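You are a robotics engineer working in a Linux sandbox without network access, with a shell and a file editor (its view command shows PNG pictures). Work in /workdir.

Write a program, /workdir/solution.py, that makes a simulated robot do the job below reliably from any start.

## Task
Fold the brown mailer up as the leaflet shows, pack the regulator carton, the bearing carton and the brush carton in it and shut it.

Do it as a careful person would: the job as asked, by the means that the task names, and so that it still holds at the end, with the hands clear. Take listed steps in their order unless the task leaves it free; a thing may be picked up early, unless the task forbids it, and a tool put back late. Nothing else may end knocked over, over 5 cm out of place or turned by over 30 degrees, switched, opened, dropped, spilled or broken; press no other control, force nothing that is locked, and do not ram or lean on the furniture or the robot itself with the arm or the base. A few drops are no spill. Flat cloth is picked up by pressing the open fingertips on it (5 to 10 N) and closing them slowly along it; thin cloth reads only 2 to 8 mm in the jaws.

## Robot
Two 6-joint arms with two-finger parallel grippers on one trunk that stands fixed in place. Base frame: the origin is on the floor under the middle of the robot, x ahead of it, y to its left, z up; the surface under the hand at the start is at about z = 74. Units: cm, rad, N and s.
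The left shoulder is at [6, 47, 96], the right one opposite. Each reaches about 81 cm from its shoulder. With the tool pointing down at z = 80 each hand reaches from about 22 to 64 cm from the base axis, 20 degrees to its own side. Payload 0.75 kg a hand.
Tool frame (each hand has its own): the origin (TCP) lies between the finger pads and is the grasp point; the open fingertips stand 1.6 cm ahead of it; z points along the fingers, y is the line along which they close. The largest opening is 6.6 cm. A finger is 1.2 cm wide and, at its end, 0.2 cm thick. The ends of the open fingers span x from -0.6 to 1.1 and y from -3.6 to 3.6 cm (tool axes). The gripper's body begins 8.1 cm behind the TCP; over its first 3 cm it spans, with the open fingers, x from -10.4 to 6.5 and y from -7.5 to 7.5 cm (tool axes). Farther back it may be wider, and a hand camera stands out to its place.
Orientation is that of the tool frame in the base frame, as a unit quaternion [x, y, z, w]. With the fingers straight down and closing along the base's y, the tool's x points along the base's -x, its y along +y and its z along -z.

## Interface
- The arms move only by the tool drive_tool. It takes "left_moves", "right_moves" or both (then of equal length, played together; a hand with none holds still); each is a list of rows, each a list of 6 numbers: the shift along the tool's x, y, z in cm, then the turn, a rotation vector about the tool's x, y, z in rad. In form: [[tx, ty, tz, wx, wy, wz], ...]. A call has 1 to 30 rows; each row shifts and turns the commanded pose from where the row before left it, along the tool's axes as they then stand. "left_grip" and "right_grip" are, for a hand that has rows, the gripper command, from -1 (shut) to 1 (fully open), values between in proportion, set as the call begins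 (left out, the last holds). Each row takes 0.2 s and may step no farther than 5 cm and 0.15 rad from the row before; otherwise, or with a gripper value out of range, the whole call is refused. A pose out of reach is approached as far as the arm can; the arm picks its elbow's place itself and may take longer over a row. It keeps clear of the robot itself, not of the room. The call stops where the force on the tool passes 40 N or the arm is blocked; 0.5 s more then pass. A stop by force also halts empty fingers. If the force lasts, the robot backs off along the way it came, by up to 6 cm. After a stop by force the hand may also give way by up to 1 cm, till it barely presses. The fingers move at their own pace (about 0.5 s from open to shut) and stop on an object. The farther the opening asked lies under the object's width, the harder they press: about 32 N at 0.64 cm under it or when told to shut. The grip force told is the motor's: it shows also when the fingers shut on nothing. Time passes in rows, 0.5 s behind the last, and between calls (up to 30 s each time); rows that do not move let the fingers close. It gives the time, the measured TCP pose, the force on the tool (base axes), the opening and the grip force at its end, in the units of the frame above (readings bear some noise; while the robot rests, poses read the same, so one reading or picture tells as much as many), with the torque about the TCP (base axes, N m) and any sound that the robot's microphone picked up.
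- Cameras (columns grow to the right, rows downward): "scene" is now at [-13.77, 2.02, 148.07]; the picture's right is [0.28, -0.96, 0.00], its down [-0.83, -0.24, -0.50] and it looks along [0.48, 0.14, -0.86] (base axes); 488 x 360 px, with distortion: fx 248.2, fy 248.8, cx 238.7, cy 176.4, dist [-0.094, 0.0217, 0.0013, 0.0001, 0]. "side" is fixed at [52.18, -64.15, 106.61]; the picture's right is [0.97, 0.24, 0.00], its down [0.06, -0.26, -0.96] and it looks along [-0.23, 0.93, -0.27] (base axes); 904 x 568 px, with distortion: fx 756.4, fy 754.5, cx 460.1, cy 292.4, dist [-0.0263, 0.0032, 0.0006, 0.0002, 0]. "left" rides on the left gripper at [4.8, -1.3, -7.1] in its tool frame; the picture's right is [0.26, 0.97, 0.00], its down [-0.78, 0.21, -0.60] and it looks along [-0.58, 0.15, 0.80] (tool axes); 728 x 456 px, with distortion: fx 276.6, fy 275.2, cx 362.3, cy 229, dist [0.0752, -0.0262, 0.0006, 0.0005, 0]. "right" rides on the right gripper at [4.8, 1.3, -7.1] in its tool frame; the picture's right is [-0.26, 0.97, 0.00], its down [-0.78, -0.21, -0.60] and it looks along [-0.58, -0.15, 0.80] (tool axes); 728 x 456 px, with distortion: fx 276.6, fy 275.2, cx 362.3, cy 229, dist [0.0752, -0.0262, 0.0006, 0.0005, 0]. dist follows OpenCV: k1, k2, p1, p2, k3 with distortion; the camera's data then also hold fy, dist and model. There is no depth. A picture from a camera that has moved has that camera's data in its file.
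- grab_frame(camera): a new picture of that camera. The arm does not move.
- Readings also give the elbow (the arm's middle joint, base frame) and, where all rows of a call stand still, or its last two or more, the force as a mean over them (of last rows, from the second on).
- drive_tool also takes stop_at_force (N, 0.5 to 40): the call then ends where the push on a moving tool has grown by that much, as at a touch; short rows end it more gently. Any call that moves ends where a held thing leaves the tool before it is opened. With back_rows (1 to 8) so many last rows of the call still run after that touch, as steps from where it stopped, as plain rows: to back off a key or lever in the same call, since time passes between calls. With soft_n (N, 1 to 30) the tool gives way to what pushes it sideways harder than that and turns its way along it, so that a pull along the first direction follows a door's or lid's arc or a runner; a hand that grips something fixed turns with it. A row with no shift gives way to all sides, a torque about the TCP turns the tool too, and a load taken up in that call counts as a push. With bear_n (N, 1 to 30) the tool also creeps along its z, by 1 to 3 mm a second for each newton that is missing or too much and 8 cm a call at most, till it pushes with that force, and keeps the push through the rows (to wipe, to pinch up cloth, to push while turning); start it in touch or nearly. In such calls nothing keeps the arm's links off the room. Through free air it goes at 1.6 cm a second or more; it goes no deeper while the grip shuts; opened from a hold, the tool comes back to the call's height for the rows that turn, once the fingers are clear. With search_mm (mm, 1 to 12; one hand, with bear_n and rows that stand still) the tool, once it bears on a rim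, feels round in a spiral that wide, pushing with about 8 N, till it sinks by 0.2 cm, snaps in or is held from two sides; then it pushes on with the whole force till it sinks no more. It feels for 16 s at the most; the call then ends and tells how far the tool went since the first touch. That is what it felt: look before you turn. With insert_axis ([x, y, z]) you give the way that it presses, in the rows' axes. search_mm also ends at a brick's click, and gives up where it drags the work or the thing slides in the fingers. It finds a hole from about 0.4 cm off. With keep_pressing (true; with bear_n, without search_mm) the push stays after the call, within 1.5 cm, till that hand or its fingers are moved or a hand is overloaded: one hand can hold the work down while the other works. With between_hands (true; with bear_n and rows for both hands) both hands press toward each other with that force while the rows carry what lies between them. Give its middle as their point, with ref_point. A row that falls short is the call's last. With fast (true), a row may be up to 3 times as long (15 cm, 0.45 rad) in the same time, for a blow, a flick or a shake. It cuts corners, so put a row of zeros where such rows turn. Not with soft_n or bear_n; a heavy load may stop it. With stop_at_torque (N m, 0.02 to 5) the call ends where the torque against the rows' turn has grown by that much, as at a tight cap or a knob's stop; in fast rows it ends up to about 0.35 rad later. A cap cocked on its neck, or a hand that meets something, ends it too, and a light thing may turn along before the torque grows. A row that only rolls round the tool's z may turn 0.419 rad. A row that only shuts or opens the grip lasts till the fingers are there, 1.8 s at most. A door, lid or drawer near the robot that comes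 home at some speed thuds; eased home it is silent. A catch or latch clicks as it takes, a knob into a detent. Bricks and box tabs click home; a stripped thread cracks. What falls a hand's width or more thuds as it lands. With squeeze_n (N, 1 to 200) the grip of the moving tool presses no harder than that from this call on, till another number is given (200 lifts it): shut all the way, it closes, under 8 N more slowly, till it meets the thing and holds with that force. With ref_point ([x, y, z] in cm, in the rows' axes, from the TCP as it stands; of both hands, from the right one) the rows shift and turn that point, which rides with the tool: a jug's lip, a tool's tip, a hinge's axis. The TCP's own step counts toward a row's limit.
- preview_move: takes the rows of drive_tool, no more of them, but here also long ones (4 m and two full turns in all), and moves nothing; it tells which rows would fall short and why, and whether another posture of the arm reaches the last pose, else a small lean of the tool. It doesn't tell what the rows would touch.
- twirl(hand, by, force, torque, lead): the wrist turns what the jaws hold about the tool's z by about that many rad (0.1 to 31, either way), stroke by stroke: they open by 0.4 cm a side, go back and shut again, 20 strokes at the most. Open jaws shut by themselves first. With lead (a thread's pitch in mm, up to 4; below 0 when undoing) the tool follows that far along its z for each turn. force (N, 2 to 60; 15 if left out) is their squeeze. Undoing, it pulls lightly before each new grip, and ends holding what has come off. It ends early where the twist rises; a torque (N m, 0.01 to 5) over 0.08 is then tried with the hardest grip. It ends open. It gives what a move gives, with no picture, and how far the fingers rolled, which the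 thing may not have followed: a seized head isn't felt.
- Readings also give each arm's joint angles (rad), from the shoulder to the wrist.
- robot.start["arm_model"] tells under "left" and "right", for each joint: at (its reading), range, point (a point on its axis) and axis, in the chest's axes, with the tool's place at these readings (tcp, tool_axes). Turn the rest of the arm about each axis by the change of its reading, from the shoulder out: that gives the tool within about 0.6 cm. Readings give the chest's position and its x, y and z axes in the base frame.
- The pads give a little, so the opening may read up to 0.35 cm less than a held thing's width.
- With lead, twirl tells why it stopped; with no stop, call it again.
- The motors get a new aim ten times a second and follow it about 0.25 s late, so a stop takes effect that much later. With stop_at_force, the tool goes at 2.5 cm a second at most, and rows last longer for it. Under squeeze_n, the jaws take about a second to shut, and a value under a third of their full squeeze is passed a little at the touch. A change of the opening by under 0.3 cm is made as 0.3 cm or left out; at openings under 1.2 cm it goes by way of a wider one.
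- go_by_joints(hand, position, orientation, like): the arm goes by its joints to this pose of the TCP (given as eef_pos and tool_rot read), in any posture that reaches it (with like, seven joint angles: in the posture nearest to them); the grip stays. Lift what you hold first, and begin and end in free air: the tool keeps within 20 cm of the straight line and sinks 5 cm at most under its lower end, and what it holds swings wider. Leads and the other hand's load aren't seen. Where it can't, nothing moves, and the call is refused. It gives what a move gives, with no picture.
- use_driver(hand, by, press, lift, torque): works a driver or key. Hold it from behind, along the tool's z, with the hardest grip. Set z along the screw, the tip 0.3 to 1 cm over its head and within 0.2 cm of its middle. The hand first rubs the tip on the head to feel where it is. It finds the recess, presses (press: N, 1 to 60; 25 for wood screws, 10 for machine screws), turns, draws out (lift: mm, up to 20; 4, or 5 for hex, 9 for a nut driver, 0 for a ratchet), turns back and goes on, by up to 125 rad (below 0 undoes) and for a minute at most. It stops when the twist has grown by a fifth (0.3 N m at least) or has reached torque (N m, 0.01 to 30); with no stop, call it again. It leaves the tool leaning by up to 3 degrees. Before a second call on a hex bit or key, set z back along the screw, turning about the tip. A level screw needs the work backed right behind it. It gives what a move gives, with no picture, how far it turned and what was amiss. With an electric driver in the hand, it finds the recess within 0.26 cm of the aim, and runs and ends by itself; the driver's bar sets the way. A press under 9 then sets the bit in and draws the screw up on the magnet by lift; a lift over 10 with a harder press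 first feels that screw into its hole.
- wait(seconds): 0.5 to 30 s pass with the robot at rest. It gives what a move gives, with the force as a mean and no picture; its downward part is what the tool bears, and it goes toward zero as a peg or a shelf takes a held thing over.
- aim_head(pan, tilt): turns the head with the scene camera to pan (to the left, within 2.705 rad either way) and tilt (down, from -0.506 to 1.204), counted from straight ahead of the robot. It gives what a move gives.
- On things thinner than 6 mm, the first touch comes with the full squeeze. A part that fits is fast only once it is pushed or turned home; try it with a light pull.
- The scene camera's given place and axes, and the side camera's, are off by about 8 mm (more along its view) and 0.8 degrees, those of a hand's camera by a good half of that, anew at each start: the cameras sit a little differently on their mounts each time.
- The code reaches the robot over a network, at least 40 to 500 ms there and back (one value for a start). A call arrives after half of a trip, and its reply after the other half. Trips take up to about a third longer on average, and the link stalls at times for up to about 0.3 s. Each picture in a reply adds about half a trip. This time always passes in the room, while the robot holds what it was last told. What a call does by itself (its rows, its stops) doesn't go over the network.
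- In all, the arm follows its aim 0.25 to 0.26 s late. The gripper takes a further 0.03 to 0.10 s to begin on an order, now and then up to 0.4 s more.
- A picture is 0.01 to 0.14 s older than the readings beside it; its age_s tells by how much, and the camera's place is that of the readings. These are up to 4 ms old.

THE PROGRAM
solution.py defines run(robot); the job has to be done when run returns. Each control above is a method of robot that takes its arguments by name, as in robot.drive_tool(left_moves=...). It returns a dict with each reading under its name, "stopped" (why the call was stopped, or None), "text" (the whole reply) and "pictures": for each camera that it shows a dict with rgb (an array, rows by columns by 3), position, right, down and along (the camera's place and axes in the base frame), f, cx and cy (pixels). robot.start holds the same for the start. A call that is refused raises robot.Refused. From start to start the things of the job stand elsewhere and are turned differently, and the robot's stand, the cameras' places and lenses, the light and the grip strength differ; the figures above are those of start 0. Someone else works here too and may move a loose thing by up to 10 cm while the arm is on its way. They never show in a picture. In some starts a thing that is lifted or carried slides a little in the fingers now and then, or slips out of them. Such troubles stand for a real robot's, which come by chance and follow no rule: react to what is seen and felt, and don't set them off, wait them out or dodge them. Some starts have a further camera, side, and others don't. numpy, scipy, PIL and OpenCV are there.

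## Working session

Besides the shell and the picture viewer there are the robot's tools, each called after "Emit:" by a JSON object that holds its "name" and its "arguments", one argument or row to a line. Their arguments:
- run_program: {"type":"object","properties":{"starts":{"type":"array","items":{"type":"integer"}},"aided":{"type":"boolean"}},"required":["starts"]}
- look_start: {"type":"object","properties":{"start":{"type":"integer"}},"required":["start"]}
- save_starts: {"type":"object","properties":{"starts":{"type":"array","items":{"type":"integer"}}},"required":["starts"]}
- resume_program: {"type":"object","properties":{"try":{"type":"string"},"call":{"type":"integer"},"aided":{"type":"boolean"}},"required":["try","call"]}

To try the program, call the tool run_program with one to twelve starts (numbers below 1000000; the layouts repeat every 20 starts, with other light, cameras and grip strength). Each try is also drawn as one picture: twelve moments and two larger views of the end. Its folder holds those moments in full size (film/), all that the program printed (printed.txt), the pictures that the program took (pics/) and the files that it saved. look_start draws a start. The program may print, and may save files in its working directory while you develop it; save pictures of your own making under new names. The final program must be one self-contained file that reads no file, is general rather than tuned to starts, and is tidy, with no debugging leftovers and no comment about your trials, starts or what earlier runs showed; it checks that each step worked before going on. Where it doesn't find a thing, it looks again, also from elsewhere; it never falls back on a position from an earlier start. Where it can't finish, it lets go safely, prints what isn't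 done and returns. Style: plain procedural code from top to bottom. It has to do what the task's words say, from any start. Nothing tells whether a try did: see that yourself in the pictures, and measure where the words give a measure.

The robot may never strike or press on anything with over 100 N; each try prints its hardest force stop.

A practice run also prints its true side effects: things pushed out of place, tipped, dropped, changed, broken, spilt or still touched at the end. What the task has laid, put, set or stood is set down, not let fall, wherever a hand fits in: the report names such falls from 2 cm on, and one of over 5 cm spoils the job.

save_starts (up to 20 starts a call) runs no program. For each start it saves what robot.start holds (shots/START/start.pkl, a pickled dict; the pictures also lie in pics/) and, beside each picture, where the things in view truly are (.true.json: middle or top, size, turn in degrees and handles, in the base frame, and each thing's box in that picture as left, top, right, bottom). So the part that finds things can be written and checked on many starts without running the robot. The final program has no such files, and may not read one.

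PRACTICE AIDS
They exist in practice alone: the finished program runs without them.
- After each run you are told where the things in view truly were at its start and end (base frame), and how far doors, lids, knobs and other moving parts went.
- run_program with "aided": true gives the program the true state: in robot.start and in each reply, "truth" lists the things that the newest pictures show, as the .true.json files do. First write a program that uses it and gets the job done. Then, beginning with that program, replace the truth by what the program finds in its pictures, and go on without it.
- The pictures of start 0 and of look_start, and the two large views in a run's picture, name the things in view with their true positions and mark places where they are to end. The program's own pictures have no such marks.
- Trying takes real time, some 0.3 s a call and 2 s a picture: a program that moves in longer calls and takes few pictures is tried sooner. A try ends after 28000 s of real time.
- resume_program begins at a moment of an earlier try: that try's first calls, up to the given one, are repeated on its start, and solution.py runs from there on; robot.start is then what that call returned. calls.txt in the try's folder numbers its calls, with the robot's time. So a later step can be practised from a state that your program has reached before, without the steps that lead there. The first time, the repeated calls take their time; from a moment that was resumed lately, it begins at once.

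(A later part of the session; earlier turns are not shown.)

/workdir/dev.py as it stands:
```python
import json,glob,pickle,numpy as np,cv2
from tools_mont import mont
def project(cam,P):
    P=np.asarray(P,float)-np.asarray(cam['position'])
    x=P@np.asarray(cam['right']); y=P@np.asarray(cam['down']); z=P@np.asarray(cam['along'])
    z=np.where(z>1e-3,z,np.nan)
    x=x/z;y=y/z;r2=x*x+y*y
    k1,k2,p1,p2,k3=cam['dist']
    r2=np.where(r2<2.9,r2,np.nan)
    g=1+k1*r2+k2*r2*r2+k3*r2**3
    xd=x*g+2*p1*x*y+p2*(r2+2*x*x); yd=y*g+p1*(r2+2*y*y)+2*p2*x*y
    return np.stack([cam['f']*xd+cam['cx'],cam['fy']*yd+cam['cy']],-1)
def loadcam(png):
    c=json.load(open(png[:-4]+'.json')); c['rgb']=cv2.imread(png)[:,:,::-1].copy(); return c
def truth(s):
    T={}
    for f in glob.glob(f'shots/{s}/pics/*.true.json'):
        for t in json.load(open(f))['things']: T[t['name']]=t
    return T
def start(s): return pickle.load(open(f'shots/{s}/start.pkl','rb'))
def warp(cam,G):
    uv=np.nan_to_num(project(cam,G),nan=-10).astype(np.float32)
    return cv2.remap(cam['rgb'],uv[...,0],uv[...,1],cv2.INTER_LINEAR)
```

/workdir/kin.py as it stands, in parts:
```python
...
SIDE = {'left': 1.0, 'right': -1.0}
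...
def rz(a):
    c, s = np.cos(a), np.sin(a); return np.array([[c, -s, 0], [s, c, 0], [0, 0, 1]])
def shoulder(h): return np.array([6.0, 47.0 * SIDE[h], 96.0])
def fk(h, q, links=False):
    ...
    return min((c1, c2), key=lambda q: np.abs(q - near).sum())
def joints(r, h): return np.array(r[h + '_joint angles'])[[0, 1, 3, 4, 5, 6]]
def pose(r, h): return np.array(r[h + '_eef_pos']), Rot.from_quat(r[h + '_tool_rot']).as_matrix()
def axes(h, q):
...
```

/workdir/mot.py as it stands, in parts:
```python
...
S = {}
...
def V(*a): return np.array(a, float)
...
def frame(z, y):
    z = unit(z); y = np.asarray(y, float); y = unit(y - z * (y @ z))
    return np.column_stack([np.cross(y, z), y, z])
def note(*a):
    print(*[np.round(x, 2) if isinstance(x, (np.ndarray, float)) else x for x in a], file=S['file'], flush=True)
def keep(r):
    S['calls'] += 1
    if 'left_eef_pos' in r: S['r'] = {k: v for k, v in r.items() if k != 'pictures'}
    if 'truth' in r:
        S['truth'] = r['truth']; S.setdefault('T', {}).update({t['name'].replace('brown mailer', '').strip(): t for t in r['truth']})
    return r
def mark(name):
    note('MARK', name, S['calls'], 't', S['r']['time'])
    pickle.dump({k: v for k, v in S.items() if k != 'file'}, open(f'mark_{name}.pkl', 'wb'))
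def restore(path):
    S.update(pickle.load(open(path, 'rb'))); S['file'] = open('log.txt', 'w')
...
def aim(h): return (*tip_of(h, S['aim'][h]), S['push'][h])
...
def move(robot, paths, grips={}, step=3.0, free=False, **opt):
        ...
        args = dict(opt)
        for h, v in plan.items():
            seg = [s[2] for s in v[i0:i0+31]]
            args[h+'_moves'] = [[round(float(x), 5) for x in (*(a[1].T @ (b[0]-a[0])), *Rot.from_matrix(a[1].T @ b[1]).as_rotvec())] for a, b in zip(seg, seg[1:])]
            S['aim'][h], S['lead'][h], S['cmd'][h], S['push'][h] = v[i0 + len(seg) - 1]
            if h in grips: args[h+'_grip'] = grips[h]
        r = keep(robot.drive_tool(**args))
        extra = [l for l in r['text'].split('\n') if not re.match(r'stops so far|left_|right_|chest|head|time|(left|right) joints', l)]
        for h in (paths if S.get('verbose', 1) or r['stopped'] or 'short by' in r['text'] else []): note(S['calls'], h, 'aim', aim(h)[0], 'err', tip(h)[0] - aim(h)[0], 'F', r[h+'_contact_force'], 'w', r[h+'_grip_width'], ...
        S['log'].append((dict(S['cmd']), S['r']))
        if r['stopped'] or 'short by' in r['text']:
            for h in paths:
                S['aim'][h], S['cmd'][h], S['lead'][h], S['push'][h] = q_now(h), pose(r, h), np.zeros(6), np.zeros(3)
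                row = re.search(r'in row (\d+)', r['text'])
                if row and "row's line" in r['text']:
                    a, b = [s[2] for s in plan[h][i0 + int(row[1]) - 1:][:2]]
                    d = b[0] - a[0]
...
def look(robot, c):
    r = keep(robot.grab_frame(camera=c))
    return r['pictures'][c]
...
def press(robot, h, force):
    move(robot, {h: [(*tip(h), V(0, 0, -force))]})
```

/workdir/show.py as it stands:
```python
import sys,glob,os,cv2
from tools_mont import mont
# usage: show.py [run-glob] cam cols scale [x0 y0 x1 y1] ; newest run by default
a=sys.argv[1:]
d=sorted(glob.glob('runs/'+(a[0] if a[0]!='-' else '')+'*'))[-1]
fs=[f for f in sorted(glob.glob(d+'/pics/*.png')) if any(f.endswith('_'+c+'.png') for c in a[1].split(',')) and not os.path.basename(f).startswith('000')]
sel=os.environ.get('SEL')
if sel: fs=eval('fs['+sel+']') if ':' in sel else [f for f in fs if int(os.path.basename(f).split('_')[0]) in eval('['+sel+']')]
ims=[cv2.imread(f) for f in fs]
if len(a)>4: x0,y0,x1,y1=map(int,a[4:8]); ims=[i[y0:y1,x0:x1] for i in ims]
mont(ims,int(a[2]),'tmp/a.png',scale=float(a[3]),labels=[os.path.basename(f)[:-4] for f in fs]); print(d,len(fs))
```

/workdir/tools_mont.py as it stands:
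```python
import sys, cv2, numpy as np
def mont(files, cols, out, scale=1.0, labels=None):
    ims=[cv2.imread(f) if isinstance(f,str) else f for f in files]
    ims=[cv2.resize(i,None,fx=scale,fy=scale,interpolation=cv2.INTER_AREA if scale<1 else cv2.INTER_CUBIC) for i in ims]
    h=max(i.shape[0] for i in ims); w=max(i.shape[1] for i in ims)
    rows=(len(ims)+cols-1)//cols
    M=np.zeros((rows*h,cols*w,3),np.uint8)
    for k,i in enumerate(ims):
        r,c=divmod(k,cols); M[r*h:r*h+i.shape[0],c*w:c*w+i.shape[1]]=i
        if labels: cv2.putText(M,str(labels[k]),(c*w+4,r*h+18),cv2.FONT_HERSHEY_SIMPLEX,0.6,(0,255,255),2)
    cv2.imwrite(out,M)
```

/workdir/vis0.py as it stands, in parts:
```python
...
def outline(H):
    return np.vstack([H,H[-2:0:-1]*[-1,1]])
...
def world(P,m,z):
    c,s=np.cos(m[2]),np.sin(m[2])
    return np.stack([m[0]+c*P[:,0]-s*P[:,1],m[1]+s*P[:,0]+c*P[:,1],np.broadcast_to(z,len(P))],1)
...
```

```bash
cd /workdir && cat $(ls -d runs/* | tail -1)/log.txt | cut -c1-150 | tail -n +10; python show.py - side 3 0.5
```

```text
  touch True [ 34.8  -20.83  74.84]
6 left aim [35.82  4.03 74.51] err [ 0.01  0.01 -0.04] F [-0.1, -0.3, 21.8] w 0.0
8 right aim [ 34.49 -20.45  74.84] err [0.4  0.42 0.01] F [-8.0, -14.6, 11.9] w 3.44
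    in [35.5, 1.3, 74.1] [0.0, -0.0, -0.0] [-8.0, -14.6, 11.9]
9 right aim [ 34.49 -20.45  75.54] err [ 0.4   0.44 -0.17] F [1.2, -7.1, -4.0] w 3.46
    up [35.5, 1.4, 74.1] [1.4, 0.5, 0.3] [1.2, -7.1, -4.0]
10 right aim [ 34.47 -21.05  75.54] err [-0.04  0.45 -0.26] F [2.7, 2.1, -2.9] w 3.3
    off [35.5, 1.4, 74.1] [0.5, 0.9, 0.7] [2.7, 2.1, -2.9]
11 right aim [ 34.49 -20.45  74.84] err [0.16 0.53 0.01] F [-3.5, -9.1, 6.0] w 3.38
    in [35.5, 1.4, 74.1] [0.6, 0.9, 0.7] [-3.5, -9.1, 6.0]
12 right aim [ 34.49 -20.45  75.54] err [ 0.12  0.62 -0.06] F [1.3, -4.9, -4.0] w 3.39
    up [35.5, 1.4, 74.1] [2.1, 2.6, 2.3] [1.3, -4.9, -4.0]
13 right aim [ 34.47 -21.05  75.54] err [-0.16  0.29 -0.2 ] F [2.9, 1.9, -4.0] w 3.3
    off [35.5, 1.4, 74.1] [0.4, 1.1, 1.2] [2.9, 1.9, -4.0]
14 right aim [ 34.49 -20.45  74.84] err [-0.05 -0.35 -0.03] F [-1.7, 0.0, 4.5] w 3.25 stopped in row 5 (right hand): the force on the tool passed its 
    in [35.5, 1.4, 74.1] [0.4, 1.1, 1.2] [-1.7, 0.0, 4.5]
15 right aim [ 34.49 -20.45  75.54] err [-0.28  0.44 -0.05] F [-1.6, -3.6, -2.8] w 3.36
    up [35.5, 1.4, 74.1] [1.6, 1.2, 1.2] [-1.6, -3.6, -2.8]
16 right aim [ 34.47 -21.05  75.54] err [-0.19 -0.02 -0.14] F [2.6, 1.3, -3.3] w 3.3
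    off [35.5, 1.4, 74.1] [0.4, 1.2, 1.2] [2.6, 1.3, -3.3]
17 right aim [ 34.49 -20.45  74.84] err [-0.33  0.57 -0.02] F [-4.4, -6.1, 5.7] w 3.33
    in [35.5, 1.4, 74.1] [0.5, 1.2, 1.2] [-4.4, -6.1, 5.7]
18 right aim [ 34.49 -20.45  75.54] err [-0.36  0.69  0.09] F [0.9, -1.5, -3.3] w 3.34
    up [35.5, 1.5, 74.1] [3.1, 1.8, 1.5] [0.9, -1.5, -3.3]
MARK a 18 t 23.9
    10 [35.5, 1.5, 74.2] [7.1, 3.9, 3.5] [3.0, -0.2, -1.9]
    20 [35.5, 1.6, 74.2] [12.9, 6.9, 6.2] [0.7, -0.6, -3.3]
    30 [35.6, 1.6, 74.2] [20.5, 8.6, 7.7] [-1.0, -1.4, -4.8]
  ANG 30#22 [35.6, 1.6, 74.2] -92.0 0 {'riw': 8, 'rwt': 9, 'low': 0, 'bw': 0, 'fw': 0, 'row': 20, 'lbe': 0, 'lfe': 0, 'lwt': 0, 'rfe': 0, 'rbe': 0}
    35 [35.6, 1.6, 74.2] [24.4, 9.3, 8.4] [-0.6, -1.0, -1.5]
    45 [35.6, 1.6, 74.2] [33.3, 9.0, 8.2] [0.7, 0.0, -4.4]
    back [35.6, 1.6, 74.2] [12.3, 1.3, 1.3] [-0.2, -1.0, 1.5]
    waited [35.6, 1.6, 74.1] [12.3, 1.2, 1.3] [-0.4, -0.3, 1.9]
    60 [35.6, 1.6, 74.2] [51.7, 5.5, 4.8] [0.5, -0.6, -4.6]
    70 [35.6, 1.6, 74.2] [61.8, 5.5, 4.7] [-3.2, -3.7, -0.1]
    back [35.6, 1.8, 74.1] [24.2, 0.9, 1.0] [-0.7, -0.3, 1.2]
    waited [35.6, 1.8, 74.1] [23.4, 0.8, 0.9] [-0.4, -0.7, 1.3]
    85 [35.6, 1.8, 74.2] [77.2, 4.3, 3.6] [-2.6, -4.7, 0.2]
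    95 [35.6, 1.8, 74.1] [87.8, 4.5, 3.8] [-3.5, -3.3, -0.4]
    back [35.6, 1.8, 74.2] [40.1, 1.3, 1.4] [1.2, 0.0, 2.1]
    waited [35.6, 1.8, 74.1] [40.1, 1.3, 1.4] [-0.1, 0.8, 1.6]
    110 [35.6, 1.8, 74.2] [103.7, 3.6, 3.0] [-2.8, -5.8, -0.5]
    120 [35.7, 1.9, 74.1] [112.6, 3.7, 3.1] [-5.1, -11.6, 5.3]
    back [35.7, 1.9, 74.1] [58.2, 1.5, 1.5] [3.3, 2.7, -1.7]
    waited [35.7, 1.9, 74.1] [58.3, 1.5, 1.5] [2.3, 1.9, -1.9]
MARK b 42 t 80.4
runs/011_start10 5
```

```bash
cd /workdir && ls runs/011_start10/film; python show.py - side 3 0.9 250 150 750 520
```

```text
00_0s.png
01_7s.png
02_16s.png
03_21s.png
04_26s.png
05_33s.png
06_47s.png
07_52s.png
08_61s.png
09_66s.png
10_80s.png
11_80s.png
runs/011_start10 5
```

View /workdir/tmp/a.png

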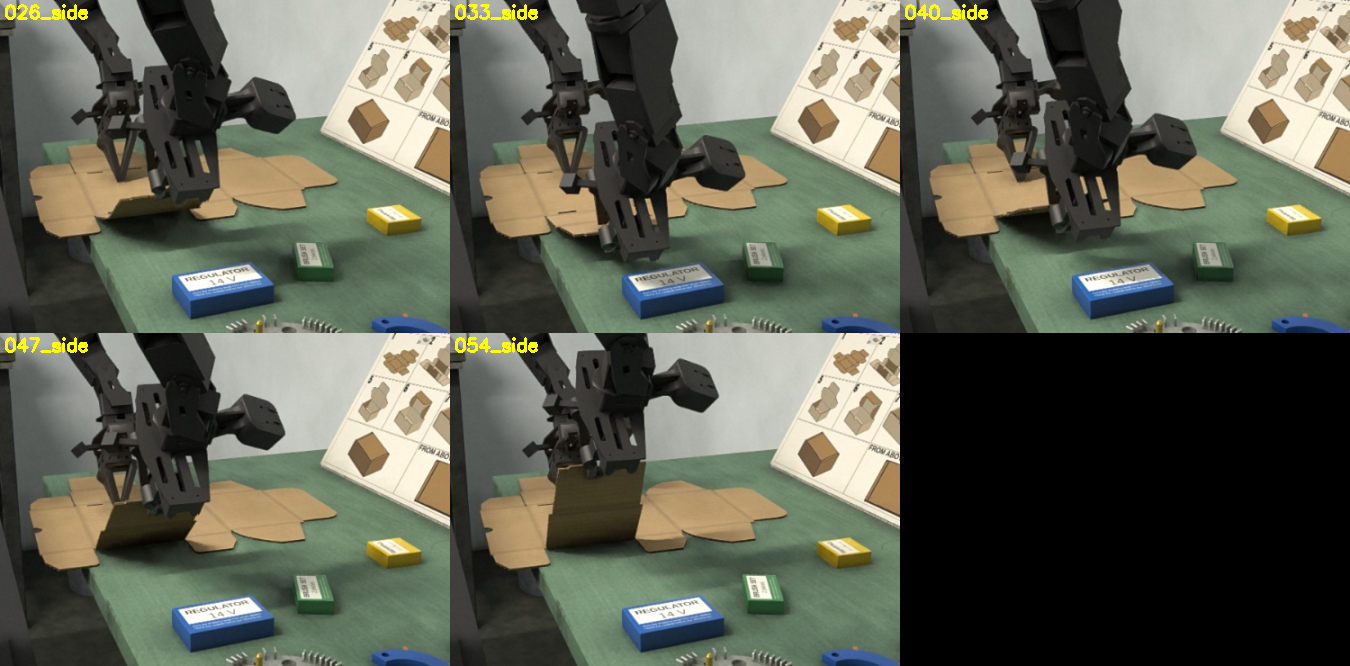

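```bash
cd /workdir && cat > solution.py <<'E'
import sys; sys.path.insert(0,'/workdir')
from mot import *
def run(robot):
    restore('/workdir/runs/011_start10/mark_b.pkl')
    B=rz(np.radians(-92.0)); C=V(35.7,1.9,74.0)
    W=lambda p,z,y,f=(0,0,0):(C+B@V(*p),B@frame(z,y),B@V(*f))
    def T(n): return S['T'][n]
    def rep(tag): note('   ',tag,T('')['centre'],[T('right '+n)['now'] for n in ('outer wall','wall top','inner wall')],S['r']['right_contact_force'],S['r']['left_contact_force'],'t',S['r']['time'])
    S['verbose']=0
    S['cmd']['left']=pose(S['r'],'left'); S['lead']['left']*=0
    press(robot,'left',25); rep('hold')
    p,R,_=aim('right')
    move(robot,{'right':[(p+V(0,0,5),R)]},{'right':1},free=True); rep('clear')
    def arc(a,r,t): 
        t=np.radians(t); return W((8.82+r*np.cos(np.radians(a)),0,r*np.sin(np.radians(a))),(-np.sin(t),0,-np.cos(t)),(-np.cos(t),0,np.sin(t)))
    move(robot,{'right':[arc(45,19,40),arc(20,18,45),arc(20,12,45)]},{'right':-1},free=True); rep('behind')
    look(robot,'scene')
    for a in (50,80,90): move(robot,{'right':[arc(a,12.5,40)]},step=1.5); rep(a)
    keep(robot.wait(seconds=20)); rep('held')
    move(robot,{'right':[arc(60,12.5,40),arc(25,12.5,40)]},step=1.5); rep('free')
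    for a in (60,90,100,105,110,115,120,125): move(robot,{'right':[arc(a,12.5,30)]},step=1.5); rep(a)
    look(robot,'side')
    move(robot,{'right':[arc(90,12.5,40),arc(60,12.5,40),arc(30,12.5,40)]},step=1.5); rep('free')
    keep(robot.wait(seconds=20)); rep('waited')
    mark('c')
E
```

```text
(no output)
```

Emit:
{"name": "resume_program", "arguments": {
  "try": "runs/011_start10",
  "call": 42,
  "aided": true
}}

```text
start 10: the program ran to its end; ended at 145 s after 20 calls; force stops 1, the hardest at 40 N; side effects: mailer is still touched; picture: runs/012_start10/film.png
truly, at the start (base frame, cm): brown mailer middle [35.5, 1.3, 74.1], turned -93.0 degrees; regulator carton middle [36.8, -30.8, 75.0], turned 1.0 degrees; brown mailer inside top [35.9, 1.3, 74.3], turned -93.0 degrees; bearing carton middle [62.8, -21.8, 74.8], turned 87.0 degrees; brush carton middle [48.1, -28.0, 74.8], turned 67.0 degrees; brown mailer front wall middle [26.4, 1.7, 74.1], turned to -0.0 degrees (shut 90.0, open 0.0); brown mailer back wall middle [44.6, 0.9, 74.1], turned to -0.0 degrees (shut 90.0, open 0.0); brown mailer right outer wall middle [34.9, -10.9, 74.1], turned to -0.0 degrees (shut 90.0, open 0.0); brown mailer left outer wall middle [36.0, 13.6, 74.1], turned to -0.0 degrees (shut 90.0, open 0.0); large heat sink middle [39.2, -43.3, 75.4], turned -84.0 degrees; brown mailer right front ear middle [26.0, -9.3, 74.1], turned to -0.0 degrees (shut 90.0, open 0.0); brown mailer right back ear middle [43.9, -10.1, 74.1], turned to 0.0 degrees (shut 90.0, open 0.0); brown mailer left front ear middle [27.0, 12.7, 74.1], turned to -0.0 degrees (shut 90.0, open 0.0); lead frame middle [49.9, -44.6, 74.4], turned -98.0 degrees; brown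 mailer left back ear middle [44.9, 11.9, 74.1], turned to 0.0 degrees (shut 90.0, open 0.0); brown mailer right wall top middle [34.8, -14.7, 74.1], turned to 0.0 degrees (shut 90.0, open 0.0)
truly, at the end (base frame, cm): brown mailer middle [35.7, 2.0, 74.1], turned -92.0 degrees; regulator carton middle [36.8, -30.8, 75.0], turned 1.0 degrees; brown mailer inside top [36.1, 1.9, 74.3], turned -92.0 degrees; bearing carton middle [62.8, -21.8, 74.8], turned 87.0 degrees; brush carton middle [48.1, -28.0, 74.8], turned 67.0 degrees; brown mailer right inner wall middle [35.1, -11.7, 84.0], turned to 1.4 degrees (shut 90.0, open 0.0); brown mailer right wall top middle [35.1, -10.1, 80.6], turned to 1.4 degrees (shut 90.0, open 0.0); brown mailer left outer wall middle [36.2, 14.2, 74.1], turned to 0.0 degrees (shut 90.0, open 0.0); brown mailer back wall middle [44.8, 1.6, 74.1], turned to 0.0 degrees (shut 90.0, open 0.0); brown mailer front wall middle [26.6, 2.3, 74.2], turned to 0.0 degrees (shut 90.0, open 0.0); brown mailer right outer wall middle [35.2, -8.4, 77.2], turned to 63.1 degrees (shut 90.0, open 0.0); brown mailer left back ear middle [45.1, 12.6, 74.2], turned to 0.2 degrees (shut 90.0, open 0.0); brown mailer left front ear middle [27.2, 13.3, 74.2], turned to 0.2 degrees (shut 90.0, open 0.0); brown mailer left wall top middle [36.3, 18.0, 74.2], turned to -0.0 degrees (shut 90.0, open 0.0); brown mailer right front ear middle [26.2, -8.7, 74.2], turned to 0.0 degrees (shut 90.0, open 0.0); brown mailer right back ear middle [44.1, -9.4, 74.2], turned to 0.0 degrees (shut 90.0, open 0.0)
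truly, parts that move: brown mailer front wall turns from 90 (shut) to 0 (open) degrees: -0 at the start, -0 to -0 on the way, 0 at the end; brown mailer back wall turns from 90 (shut) to 0 (open) degrees: -0 at the start, -0 to -0 on the way, 0 at the end; brown mailer right outer wall turns from 90 (shut) to 0 (open) degrees: -0 at the start, -0 to 122.9 on the way, 63.1 at the end; brown mailer left outer wall turns from 90 (shut) to 0 (open) degrees: -0 at the start, -0 to 0.2 on the way, 0 at the end; brown mailer right front ear turns from 90 (shut) to 0 (open) degrees: -0 at the start, -0 to -0 on the way, 0 at the end; brown mailer right back ear turns from 90 (shut) to 0 (open) degrees: 0 at the start, 0 to 0 on the way, 0 at the end; brown mailer left front ear turns from 90 (shut) to 0 (open) degrees: -0 at the start, -0 to 0.2 on the way, 0.2 at the end; brown mailer left back ear turns from 90 (shut) to 0 (open) degrees: 0 at the start, 0 to 0.2 on the way, 0.2 at the end
```

```bash
cd /workdir && cat $(ls -d runs/* | tail -1)/log.txt | cut -c1-150
```

```text
    hold [35.7, 1.9, 74.1] [58.3, 1.5, 1.5] [2.1, 3.1, -2.5] [1.0, -3.4, 17.8] t 81.2
    clear [35.7, 1.9, 74.1] [54.8, 1.4, 1.4] [0.2, 1.2, -2.5] [2.5, -3.8, 20.6] t 82.2
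    behind [35.7, 1.9, 74.1] [54.8, 1.4, 1.4] [-1.7, -0.7, 2.3] [2.9, -3.6, 20.9] t 84.5
    50 [35.7, 1.9, 74.1] [54.8, 1.4, 1.4] [1.0, -0.3, -3.1] [3.1, -3.4, 19.6] t 86.2
    80 [35.7, 1.9, 74.1] [78.4, 1.4, 1.4] [-2.1, -3.4, 0.2] [1.8, -4.5, 19.9] t 87.8
    90 [35.7, 1.9, 74.1] [88.7, 1.6, 1.4] [-3.9, -2.5, 0.5] [2.1, -2.8, 19.8] t 88.7
    held [35.7, 1.9, 74.1] [89.5, 1.7, 1.4] [-1.7, -1.1, 0.5] [1.0, -3.6, 19.7] t 109.3
    free [35.7, 1.9, 74.1] [54.8, 1.4, 1.4] [0.5, 0.2, 1.5] [2.6, -2.6, 20.5] t 112.0
    60 [35.7, 1.9, 74.1] [61.6, 1.4, 1.4] [1.2, 0.3, -3.0] [1.2, -3.6, 20.0] t 113.8
    90 [35.7, 1.9, 74.1] [87.6, 1.9, 1.7] [-2.2, -2.4, 0.0] [1.5, -2.1, 19.4] t 115.4
    100 [35.7, 1.9, 74.1] [97.2, 2.1, 1.7] [-3.9, -4.4, 0.1] [1.5, -3.8, 20.4] t 116.4
    105 [35.7, 1.9, 74.1] [102.6, 2.6, 2.0] [-3.9, -3.1, 0.6] [1.6, -3.6, 19.8] t 117.2
    110 [35.7, 1.9, 74.1] [107.8, 2.7, 2.1] [-2.1, -3.5, 0.5] [1.8, -3.7, 20.7] t 117.9
    115 [35.7, 1.9, 74.1] [112.0, 3.1, 2.5] [-2.3, -3.3, 1.4] [1.8, -3.0, 19.8] t 118.7
    120 [35.7, 1.9, 74.1] [118.2, 3.1, 2.5] [-3.2, -4.9, 1.7] [1.2, -2.5, 20.7] t 119.4
    125 [35.7, 1.9, 74.1] [122.8, 3.1, 2.5] [-2.3, -3.6, 2.1] [1.5, -2.8, 20.6] t 120.2
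    free [35.7, 1.9, 74.1] [63.1, 1.4, 1.4] [0.3, -1.0, 2.1] [2.7, -2.9, 20.0] t 124.0
    waited [35.7, 2.0, 74.1] [63.1, 1.4, 1.4] [-0.3, 0.5, 1.2] [1.5, -2.3, 21.3] t 144.6
MARK c 62 t 144.6
```

```bash
cd /workdir
python - <<'E'
import sys; sys.path.insert(0,'/workdir')
from dev import *
from vis0 import outline,world
H=np.load('tmp/H.npy'); O=outline(H)
ims=[]
for s in range(20):
    st=start(s); T=truth(s); k=4
    xs=np.arange(95,5,-1/k); ys=np.arange(60,-60,-1/k)
    G=np.stack([*np.meshgrid(xs,ys,indexing='ij'),np.full((len(xs),len(ys)),74.)],-1)
    im=warp(st['pictures']['scene'],G)[:,:,::-1].copy()
    px=lambda P:np.stack([(60-P[:,1])*k,(95-P[:,0])*k],1).round().astype(np.int32)
    for n,t in T.items():
        if 'size' in t and 'centre' in t and 'mailer' not in n or 'leaflet' in n:
            a,b=t['size'][0]/2,t['size'][1]/2
            cv2.polylines(im,[px(world(np.array([[a,b],[-a,b],[-a,-b],[a,-b]]),(*t['centre'][:2],np.radians(t['yaw'])),74))],True,(0,255,255) if 'carton' in n else (0,0,255),1)
    m=T['brown mailer']
    cv2.polylines(im,[px(world(O,(*m['centre'][:2],np.radians(m['yaw'])),74))],True,(255,255,255),1)
    cv2.polylines(im,[px(world(O,(33,0,-np.pi/2),74))],True,(255,0,255),1)
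    cv2.line(im,(0,int((95-17.7)*k)),(999,int((95-17.7)*k)),(255,200,0),1)
    ims.append(im)
mont(ims[:12],4,'tmp/a.png',labels=[str(i) for i in range(12)]); mont(ims[12:],4,'tmp/b.png',labels=[str(i) for i in range(12,20)])
E
```

```text
(no output)
```

View /workdir/tmp/a.png

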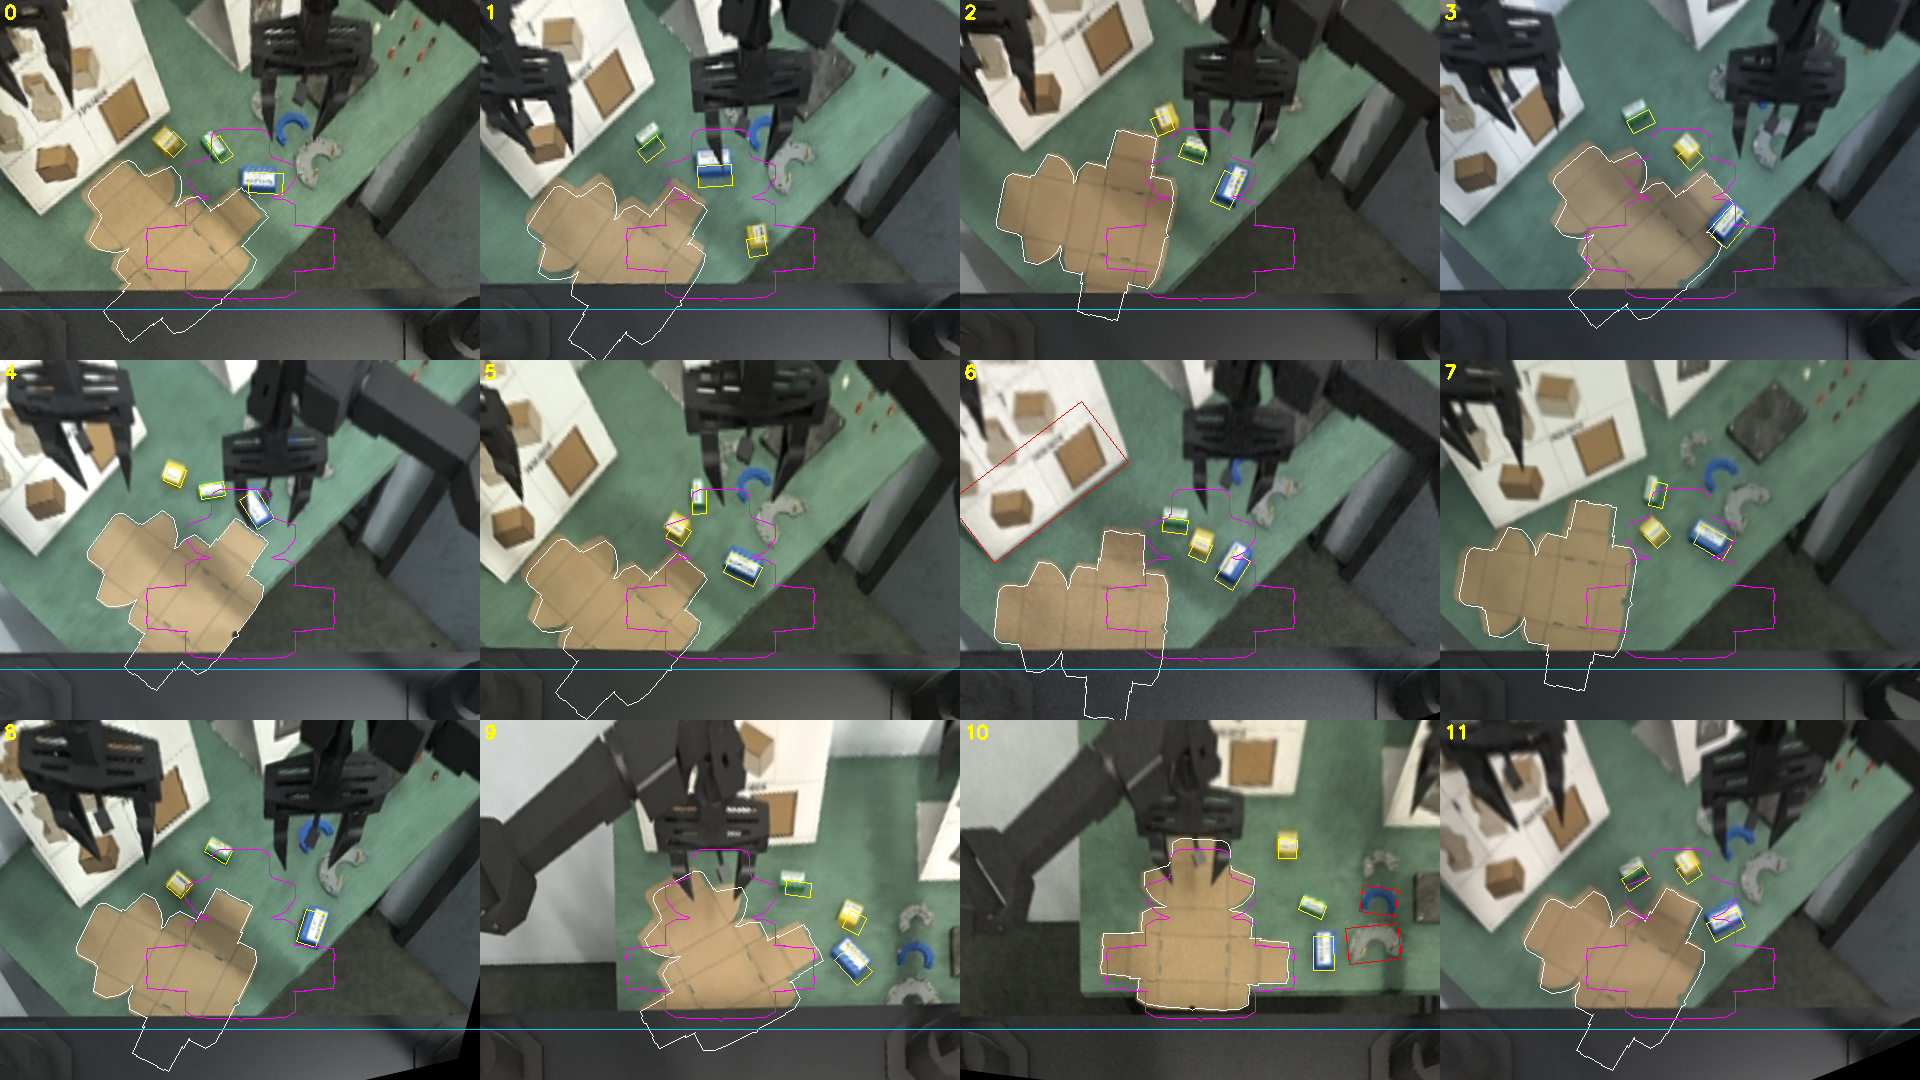

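View /workdir/tmp/b.png

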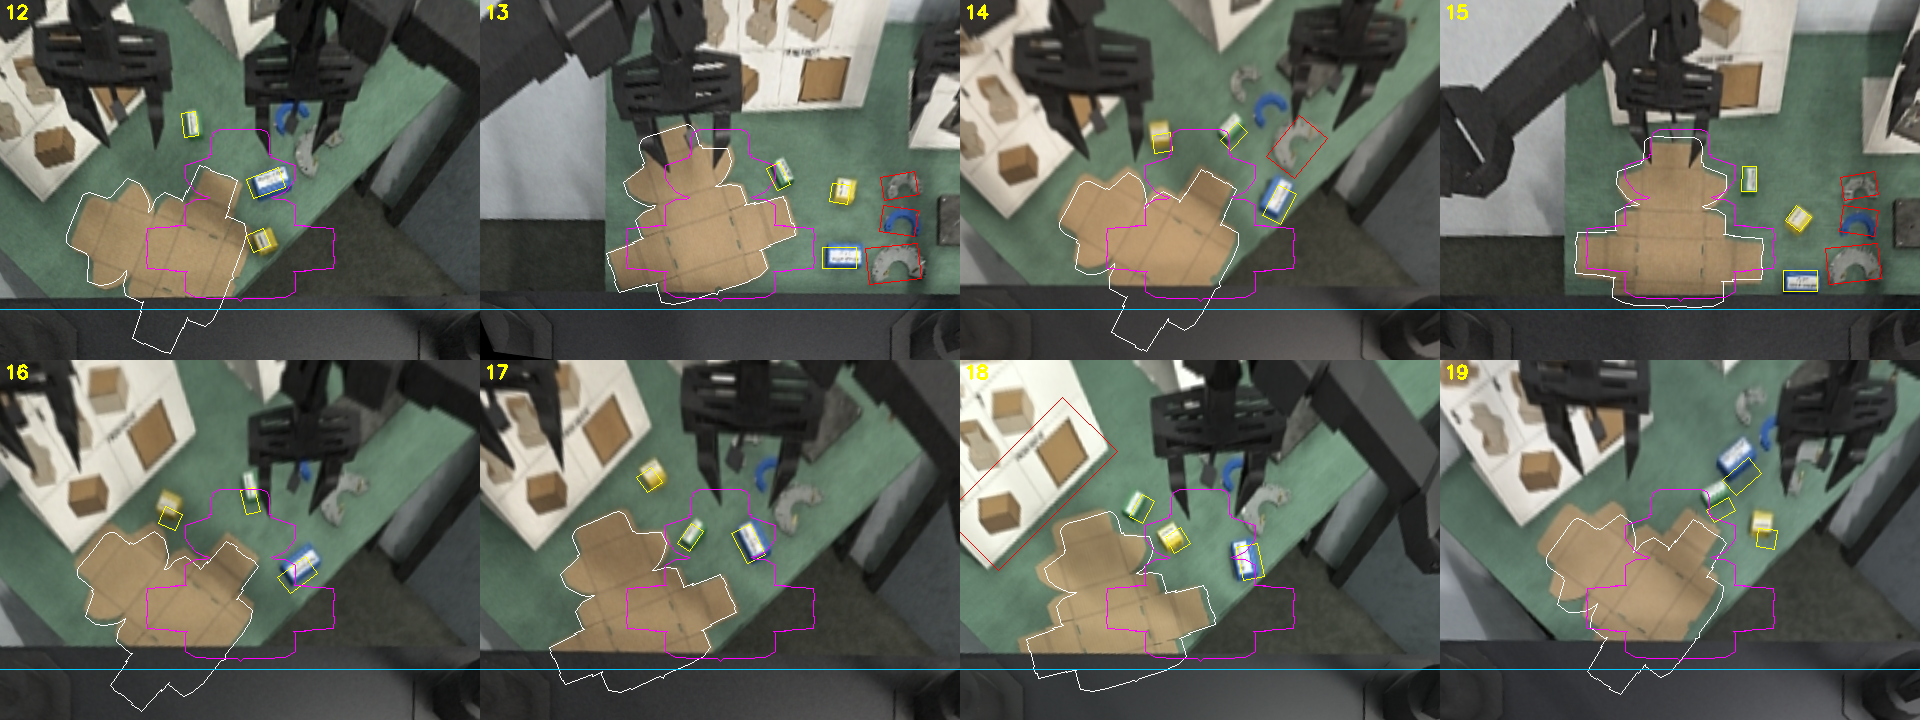

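```bash
cd /workdir
cat > geo.py <<'E'
import numpy as np
from scipy.spatial.transform import Rotation as Rot
def sym(P): return [(u, v) for u, v in P] + [(-u, v) for u, v in P[::-1]]
PANELS = {'base': (None, (0, 0), (0, 1), sym([(8.82, -5.65), (8.82, 5.65)])),
 'front': ('base', (0, -5.65), (0, -1), sym([(8.5, -5.65), (8.5, -12.55), (1.05, -12.55), (0.7, -11.8), (0.1, -11.5)])),
 'back': ('base', (0, 5.65), (0, 1), sym([(8.5, 5.65), (8.5, 12.55)])),
 'lid': ('back', (0, 12.55), (0, 1), sym([(7.7, 12.55), (7.7, 23.51)])),
 'tuck': ('lid', (0, 23.51), (0, 1), sym([(7.26, 23.51), (7.26, 27.4), (7.08, 28.3), (6.6, 29.05), (5.9, 29.55), (5.0, 29.72)]))}
for s, n in ((1, 'R'), (-1, 'L')):
    m = lambda P, t=1: [(s * u, t * v) for u, v in P]
    for t, w in ((-1, 'front'), (1, 'back')):
        PANELS[w + 'ear' + n] = (w, (8.5 * s, 0), (s, 0), m([(8.5, 5.83), (13.8, 5.83), (13.8, 10.73), (11.35, 12.13), (8.5, 12.3)], t))
    PANELS['outer' + n] = ('base', (8.82 * s, 0), (s, 0), m([(8.82, -5.78), (15.72, -5.78), (15.72, 5.78), (8.82, 5.78)]))
    PANELS['top' + n] = ('outer' + n, (15.72 * s, 0), (s, 0), m([(15.72, -5.45), (16.4, -5.45), (16.4, 5.45), (15.72, 5.45)]))
    PANELS['inner' + n] = ('top' + n, (16.4 * s, 0), (s, 0), m([(16.4, -5.4), (23.18, -5.1), (23.18, 5.1), (16.4, 5.4)]))
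    PANELS['wing' + n] = ('lid', (7.7 * s, 0), (s, 0), m([(7.7, 12.7), (9.62, 13.23), (11.24, 14.37), (12.63, 15.88), (13.72, 17.49), (13.71, 20.69), (7.7, 22.8)]))
def fold(name, ang):
    if name == 'base': return np.eye(3), np.zeros(3)
    parent, at, out, _ = PANELS[name]
    R0, t0 = fold(parent, ang); at = np.array([*at, 0.15])
    R = Rot.from_rotvec(np.radians(ang.get(name, 0)) * np.array([out[1], -out[0], 0.])).as_matrix()
    return R0 @ R, R0 @ (at - R @ at) + t0
def corners(name, ang):
    R, t = fold(name, ang); P = np.array(PANELS[name][3], float)
    return np.c_[P, np.full(len(P), 0.15)] @ R.T + t
E
cat > dry.py <<'E'
import numpy as np, cv2, sys, importlib
from kin import *
from geo import *
import mot
from mot import S
from dev import start, truth
def hexa(a, b, n=0.7):
    # a,b = (x0,x1,y0,y1,z) two end rectangles; surface samples
    out = []
    for t in np.linspace(0, 1, max(2, int(abs(a[4]-b[4])/n)+2)):
        x0, x1, y0, y1, z = np.array(a)*(1-t)+np.array(b)*t
        X, Y = np.meshgrid(np.linspace(x0, x1, max(2, int(abs(x1-x0)/n)+2)), np.linspace(y0, y1, max(2, int(abs(y1-y0)/n)+2)))
        k = np.ones(X.shape, bool)
        if 0 < t < 1: k[1:-1, 1:-1] = False
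        out.append(np.c_[X[k], Y[k], np.full(k.sum(), z)])
    return np.vstack(out)
FING = np.vstack([hexa((-.6, .6, 0, .2, 1.6), (-2.6, 3.0, 0.1, 2.5, -3.7), .5), hexa((-2.6, 3.0, .1, 2.5, -3.7), (-2.6, 3.0, .1, 2.5, -8), .8)])
BODY = np.vstack([hexa((-3.5, 3.5, -7.5, 7.5, -8), (-3.5, 3.5, -7.5, 7.5, -10.5)), hexa((3.5, 6.5, -2.8, 2.8, -8), (3.5, 6.5, -2.8, 2.8, -10)),
    hexa((-12, -4, -2.7, 2.7, -9.3), (-12, -4, -2.7, 2.7, -14)), hexa((-3, 3, -3, 3, -10.5), (-3, 3, -3, 3, -22), 1.2)])
def cloud(p, R, w):
    F = np.vstack([FING+[0, w/2, 0], (FING+[0, w/2, 0])*[1, -1, 1]])
    return F@R.T+p, BODY@R.T+p
def pdist(P, name, ang):
    R, t = fold(name, ang); Q = (P-t)@R; V = np.array(PANELS[name][3], float); A = V; B = np.roll(V, -1, 0); D = B-A
    d = Q[:, None, :2]-A; k = np.clip((d*D).sum(-1)/((D*D).sum(-1)+1e-9), 0, 1)
    e = np.linalg.norm(d-k[..., None]*D, axis=-1).min(1)
    cr = ((A[:, 1] > Q[:, None, 1]) != (B[:, 1] > Q[:, None, 1])) & (d[..., 0] < D[:, 0]*d[..., 1]/np.where(D[:, 1] == 0, 1e-9, D[:, 1]))
    e[cr.sum(1) % 2 == 1] = 0
    return np.hypot(e, Q[:, 2]-0.15).min()-0.15
class Fake:
    class Refused(Exception): pass
    def __init__(s, n):
        s.start = start(n); s.q = {h: joints(s.start, h) for h in SIDE}; s.cmd = {h: pose(s.start, h) for h in SIDE}; s.w = {h: 6.6 for h in SIDE}; s.t = 0; s.shots = []; s.truth = list(truth(n).values()); s.start['truth'] = s.truth
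    def reply(s):
        r = dict(time=s.t, stopped=None, text='', truth=s.truth, pictures={})
        for h in SIDE:
            q = S['aim'][h]-S['off'][h]; p, R = fk(h, q)
            r.update({h+'_eef_pos': p, h+'_tool_rot': Rot.from_matrix(R).as_quat(), h+'_joint angles': np.insert(q, 2, 0), h+'_grip_width': s.w[h], h+'_contact_force': -S['push'][h]})
        return r
    def drive_tool(s, **a):
        n = max(len(a.get(h+'_moves', [])) for h in SIDE); s.t += 0.2*n+0.7; worst = {}
        for h in SIDE:
            if h+'_grip' in a: s.w[h] = 3.3*(a[h+'_grip']+1)
            for m in a.get(h+'_moves', []):
                if np.linalg.norm(m[:3]) > 5 or np.linalg.norm(m[3:]) > 0.15: print('   !!! ROW TOO LONG', h, m)
        from scipy.spatial import cKDTree
        rows = S['rows']; c = S['box']; B = rz(c[2]); C = np.array([c[0], c[1], 74.])
        for i in range(n):
            cl = {}
            for h in SIDE:
                q = rows[h][i] if h in rows else S['aim'][h]
                cl[h] = cloud(*fk(h, q), s.w[h])
                if h not in rows: continue
                e, w, _, _ = fk(h, q, True); worst[h[0]+':reach'] = min(worst.get(h[0]+':reach', 99), 60.6-np.linalg.norm(w-shoulder(h)))
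                worst[h[0]+':q5'] = min(worst.get(h[0]+':q5', 99), abs(q[4])*5)
                A = np.vstack(cl[h])
                worst[h[0]+':beam'] = min(worst.get(h[0]+':beam', 99), np.hypot(np.maximum(A[:, 0]-17.7, 0), np.maximum(A[:, 2]-83.3, 0)).min())
                worst[h[0]+':table'] = min(worst.get(h[0]+':table', 99), cl[h][1][:, 2].min()-76)
                if i % 2 == 0 or i == n-1:
                  for part, P in zip('fb', cl[h]):
                    P = (P-C)@B
                    for name in PANELS:
                        if name in S['touching'].get(h, ()) and part == 'f' or corners(name, S['ang'])[:, 2].max() < 0.5 or name in S['moving']: continue
                        k = h[0]+part+':'+name; worst[k] = min(worst.get(k, 99), pdist(P, name, S['ang']))
            worst['hands'] = min(worst.get('hands', 99), cKDTree(np.vstack(cl['left'])).query(np.vstack(cl['right']), distance_upper_bound=5)[0].min())
        bad = {k: round(float(v), 1) for k, v in worst.items() if v < 1.0}
        if bad: print('   call', S['calls']+1, S.get('stage'), bad)
        return s.reply()
    def wait(s, seconds): return s.reply()
    def grab_frame(s, camera):
        r = s.reply(); r['pictures'] = {camera: None}; return r
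    def snap(s, tag):
        c = S['box']; B = rz(c[2]); C = np.array([c[0], c[1], 74.]); k = 7; ims = []
        for ax in (np.array([[1, 0, 0], [0, -1, 0]]), np.array([[1, 0, 0], [0, 0, -1]]), np.array([[0, 1, 0], [0, 0, -1]])):
            top = ax[1, 1] != 0; im = np.full((330, 420 if ax[0, 0] else 330, 3), 255, np.uint8)
            px = lambda P: ((P@ax.T)*k+[im.shape[1]/2, 200 if top else 310]).round().astype(np.int32)
            beam = (np.array([[17.7, y, z] for y, z in ((-40, 77), (50, 77), (50, 83.3), (-40, 83.3))])-C)@B
            cv2.polylines(im, [px(beam)], True, (160, 160, 160))
            for h, col in (('left', (255, 120, 0)), ('right', (0, 150, 0))):
                for x, y in px((np.vstack(cloud(*fk(h, S['aim'][h]), s.w[h]))-C)@B): cv2.circle(im, (int(x), int(y)), 0, col)
            for name in PANELS: cv2.polylines(im, [px(corners(name, S['ang']))], True, (0, 0, 200))
            ims.append(im)
        im = np.hstack(ims); cv2.putText(im, tag, (5, 15), 0, 0.5, (0, 0, 0)); s.shots.append(im)
if __name__ == '__main__':
    r = Fake(int(sys.argv[1])); S['fake'] = r; r.want = sys.argv[2:]
    import solution
    try: solution.run(r)
    finally:
        print('time', round(r.t), 'calls', S['calls'])
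        if r.shots: cv2.imwrite('tmp/d.png', np.vstack(r.shots))
E
```

```text
(no output)
```

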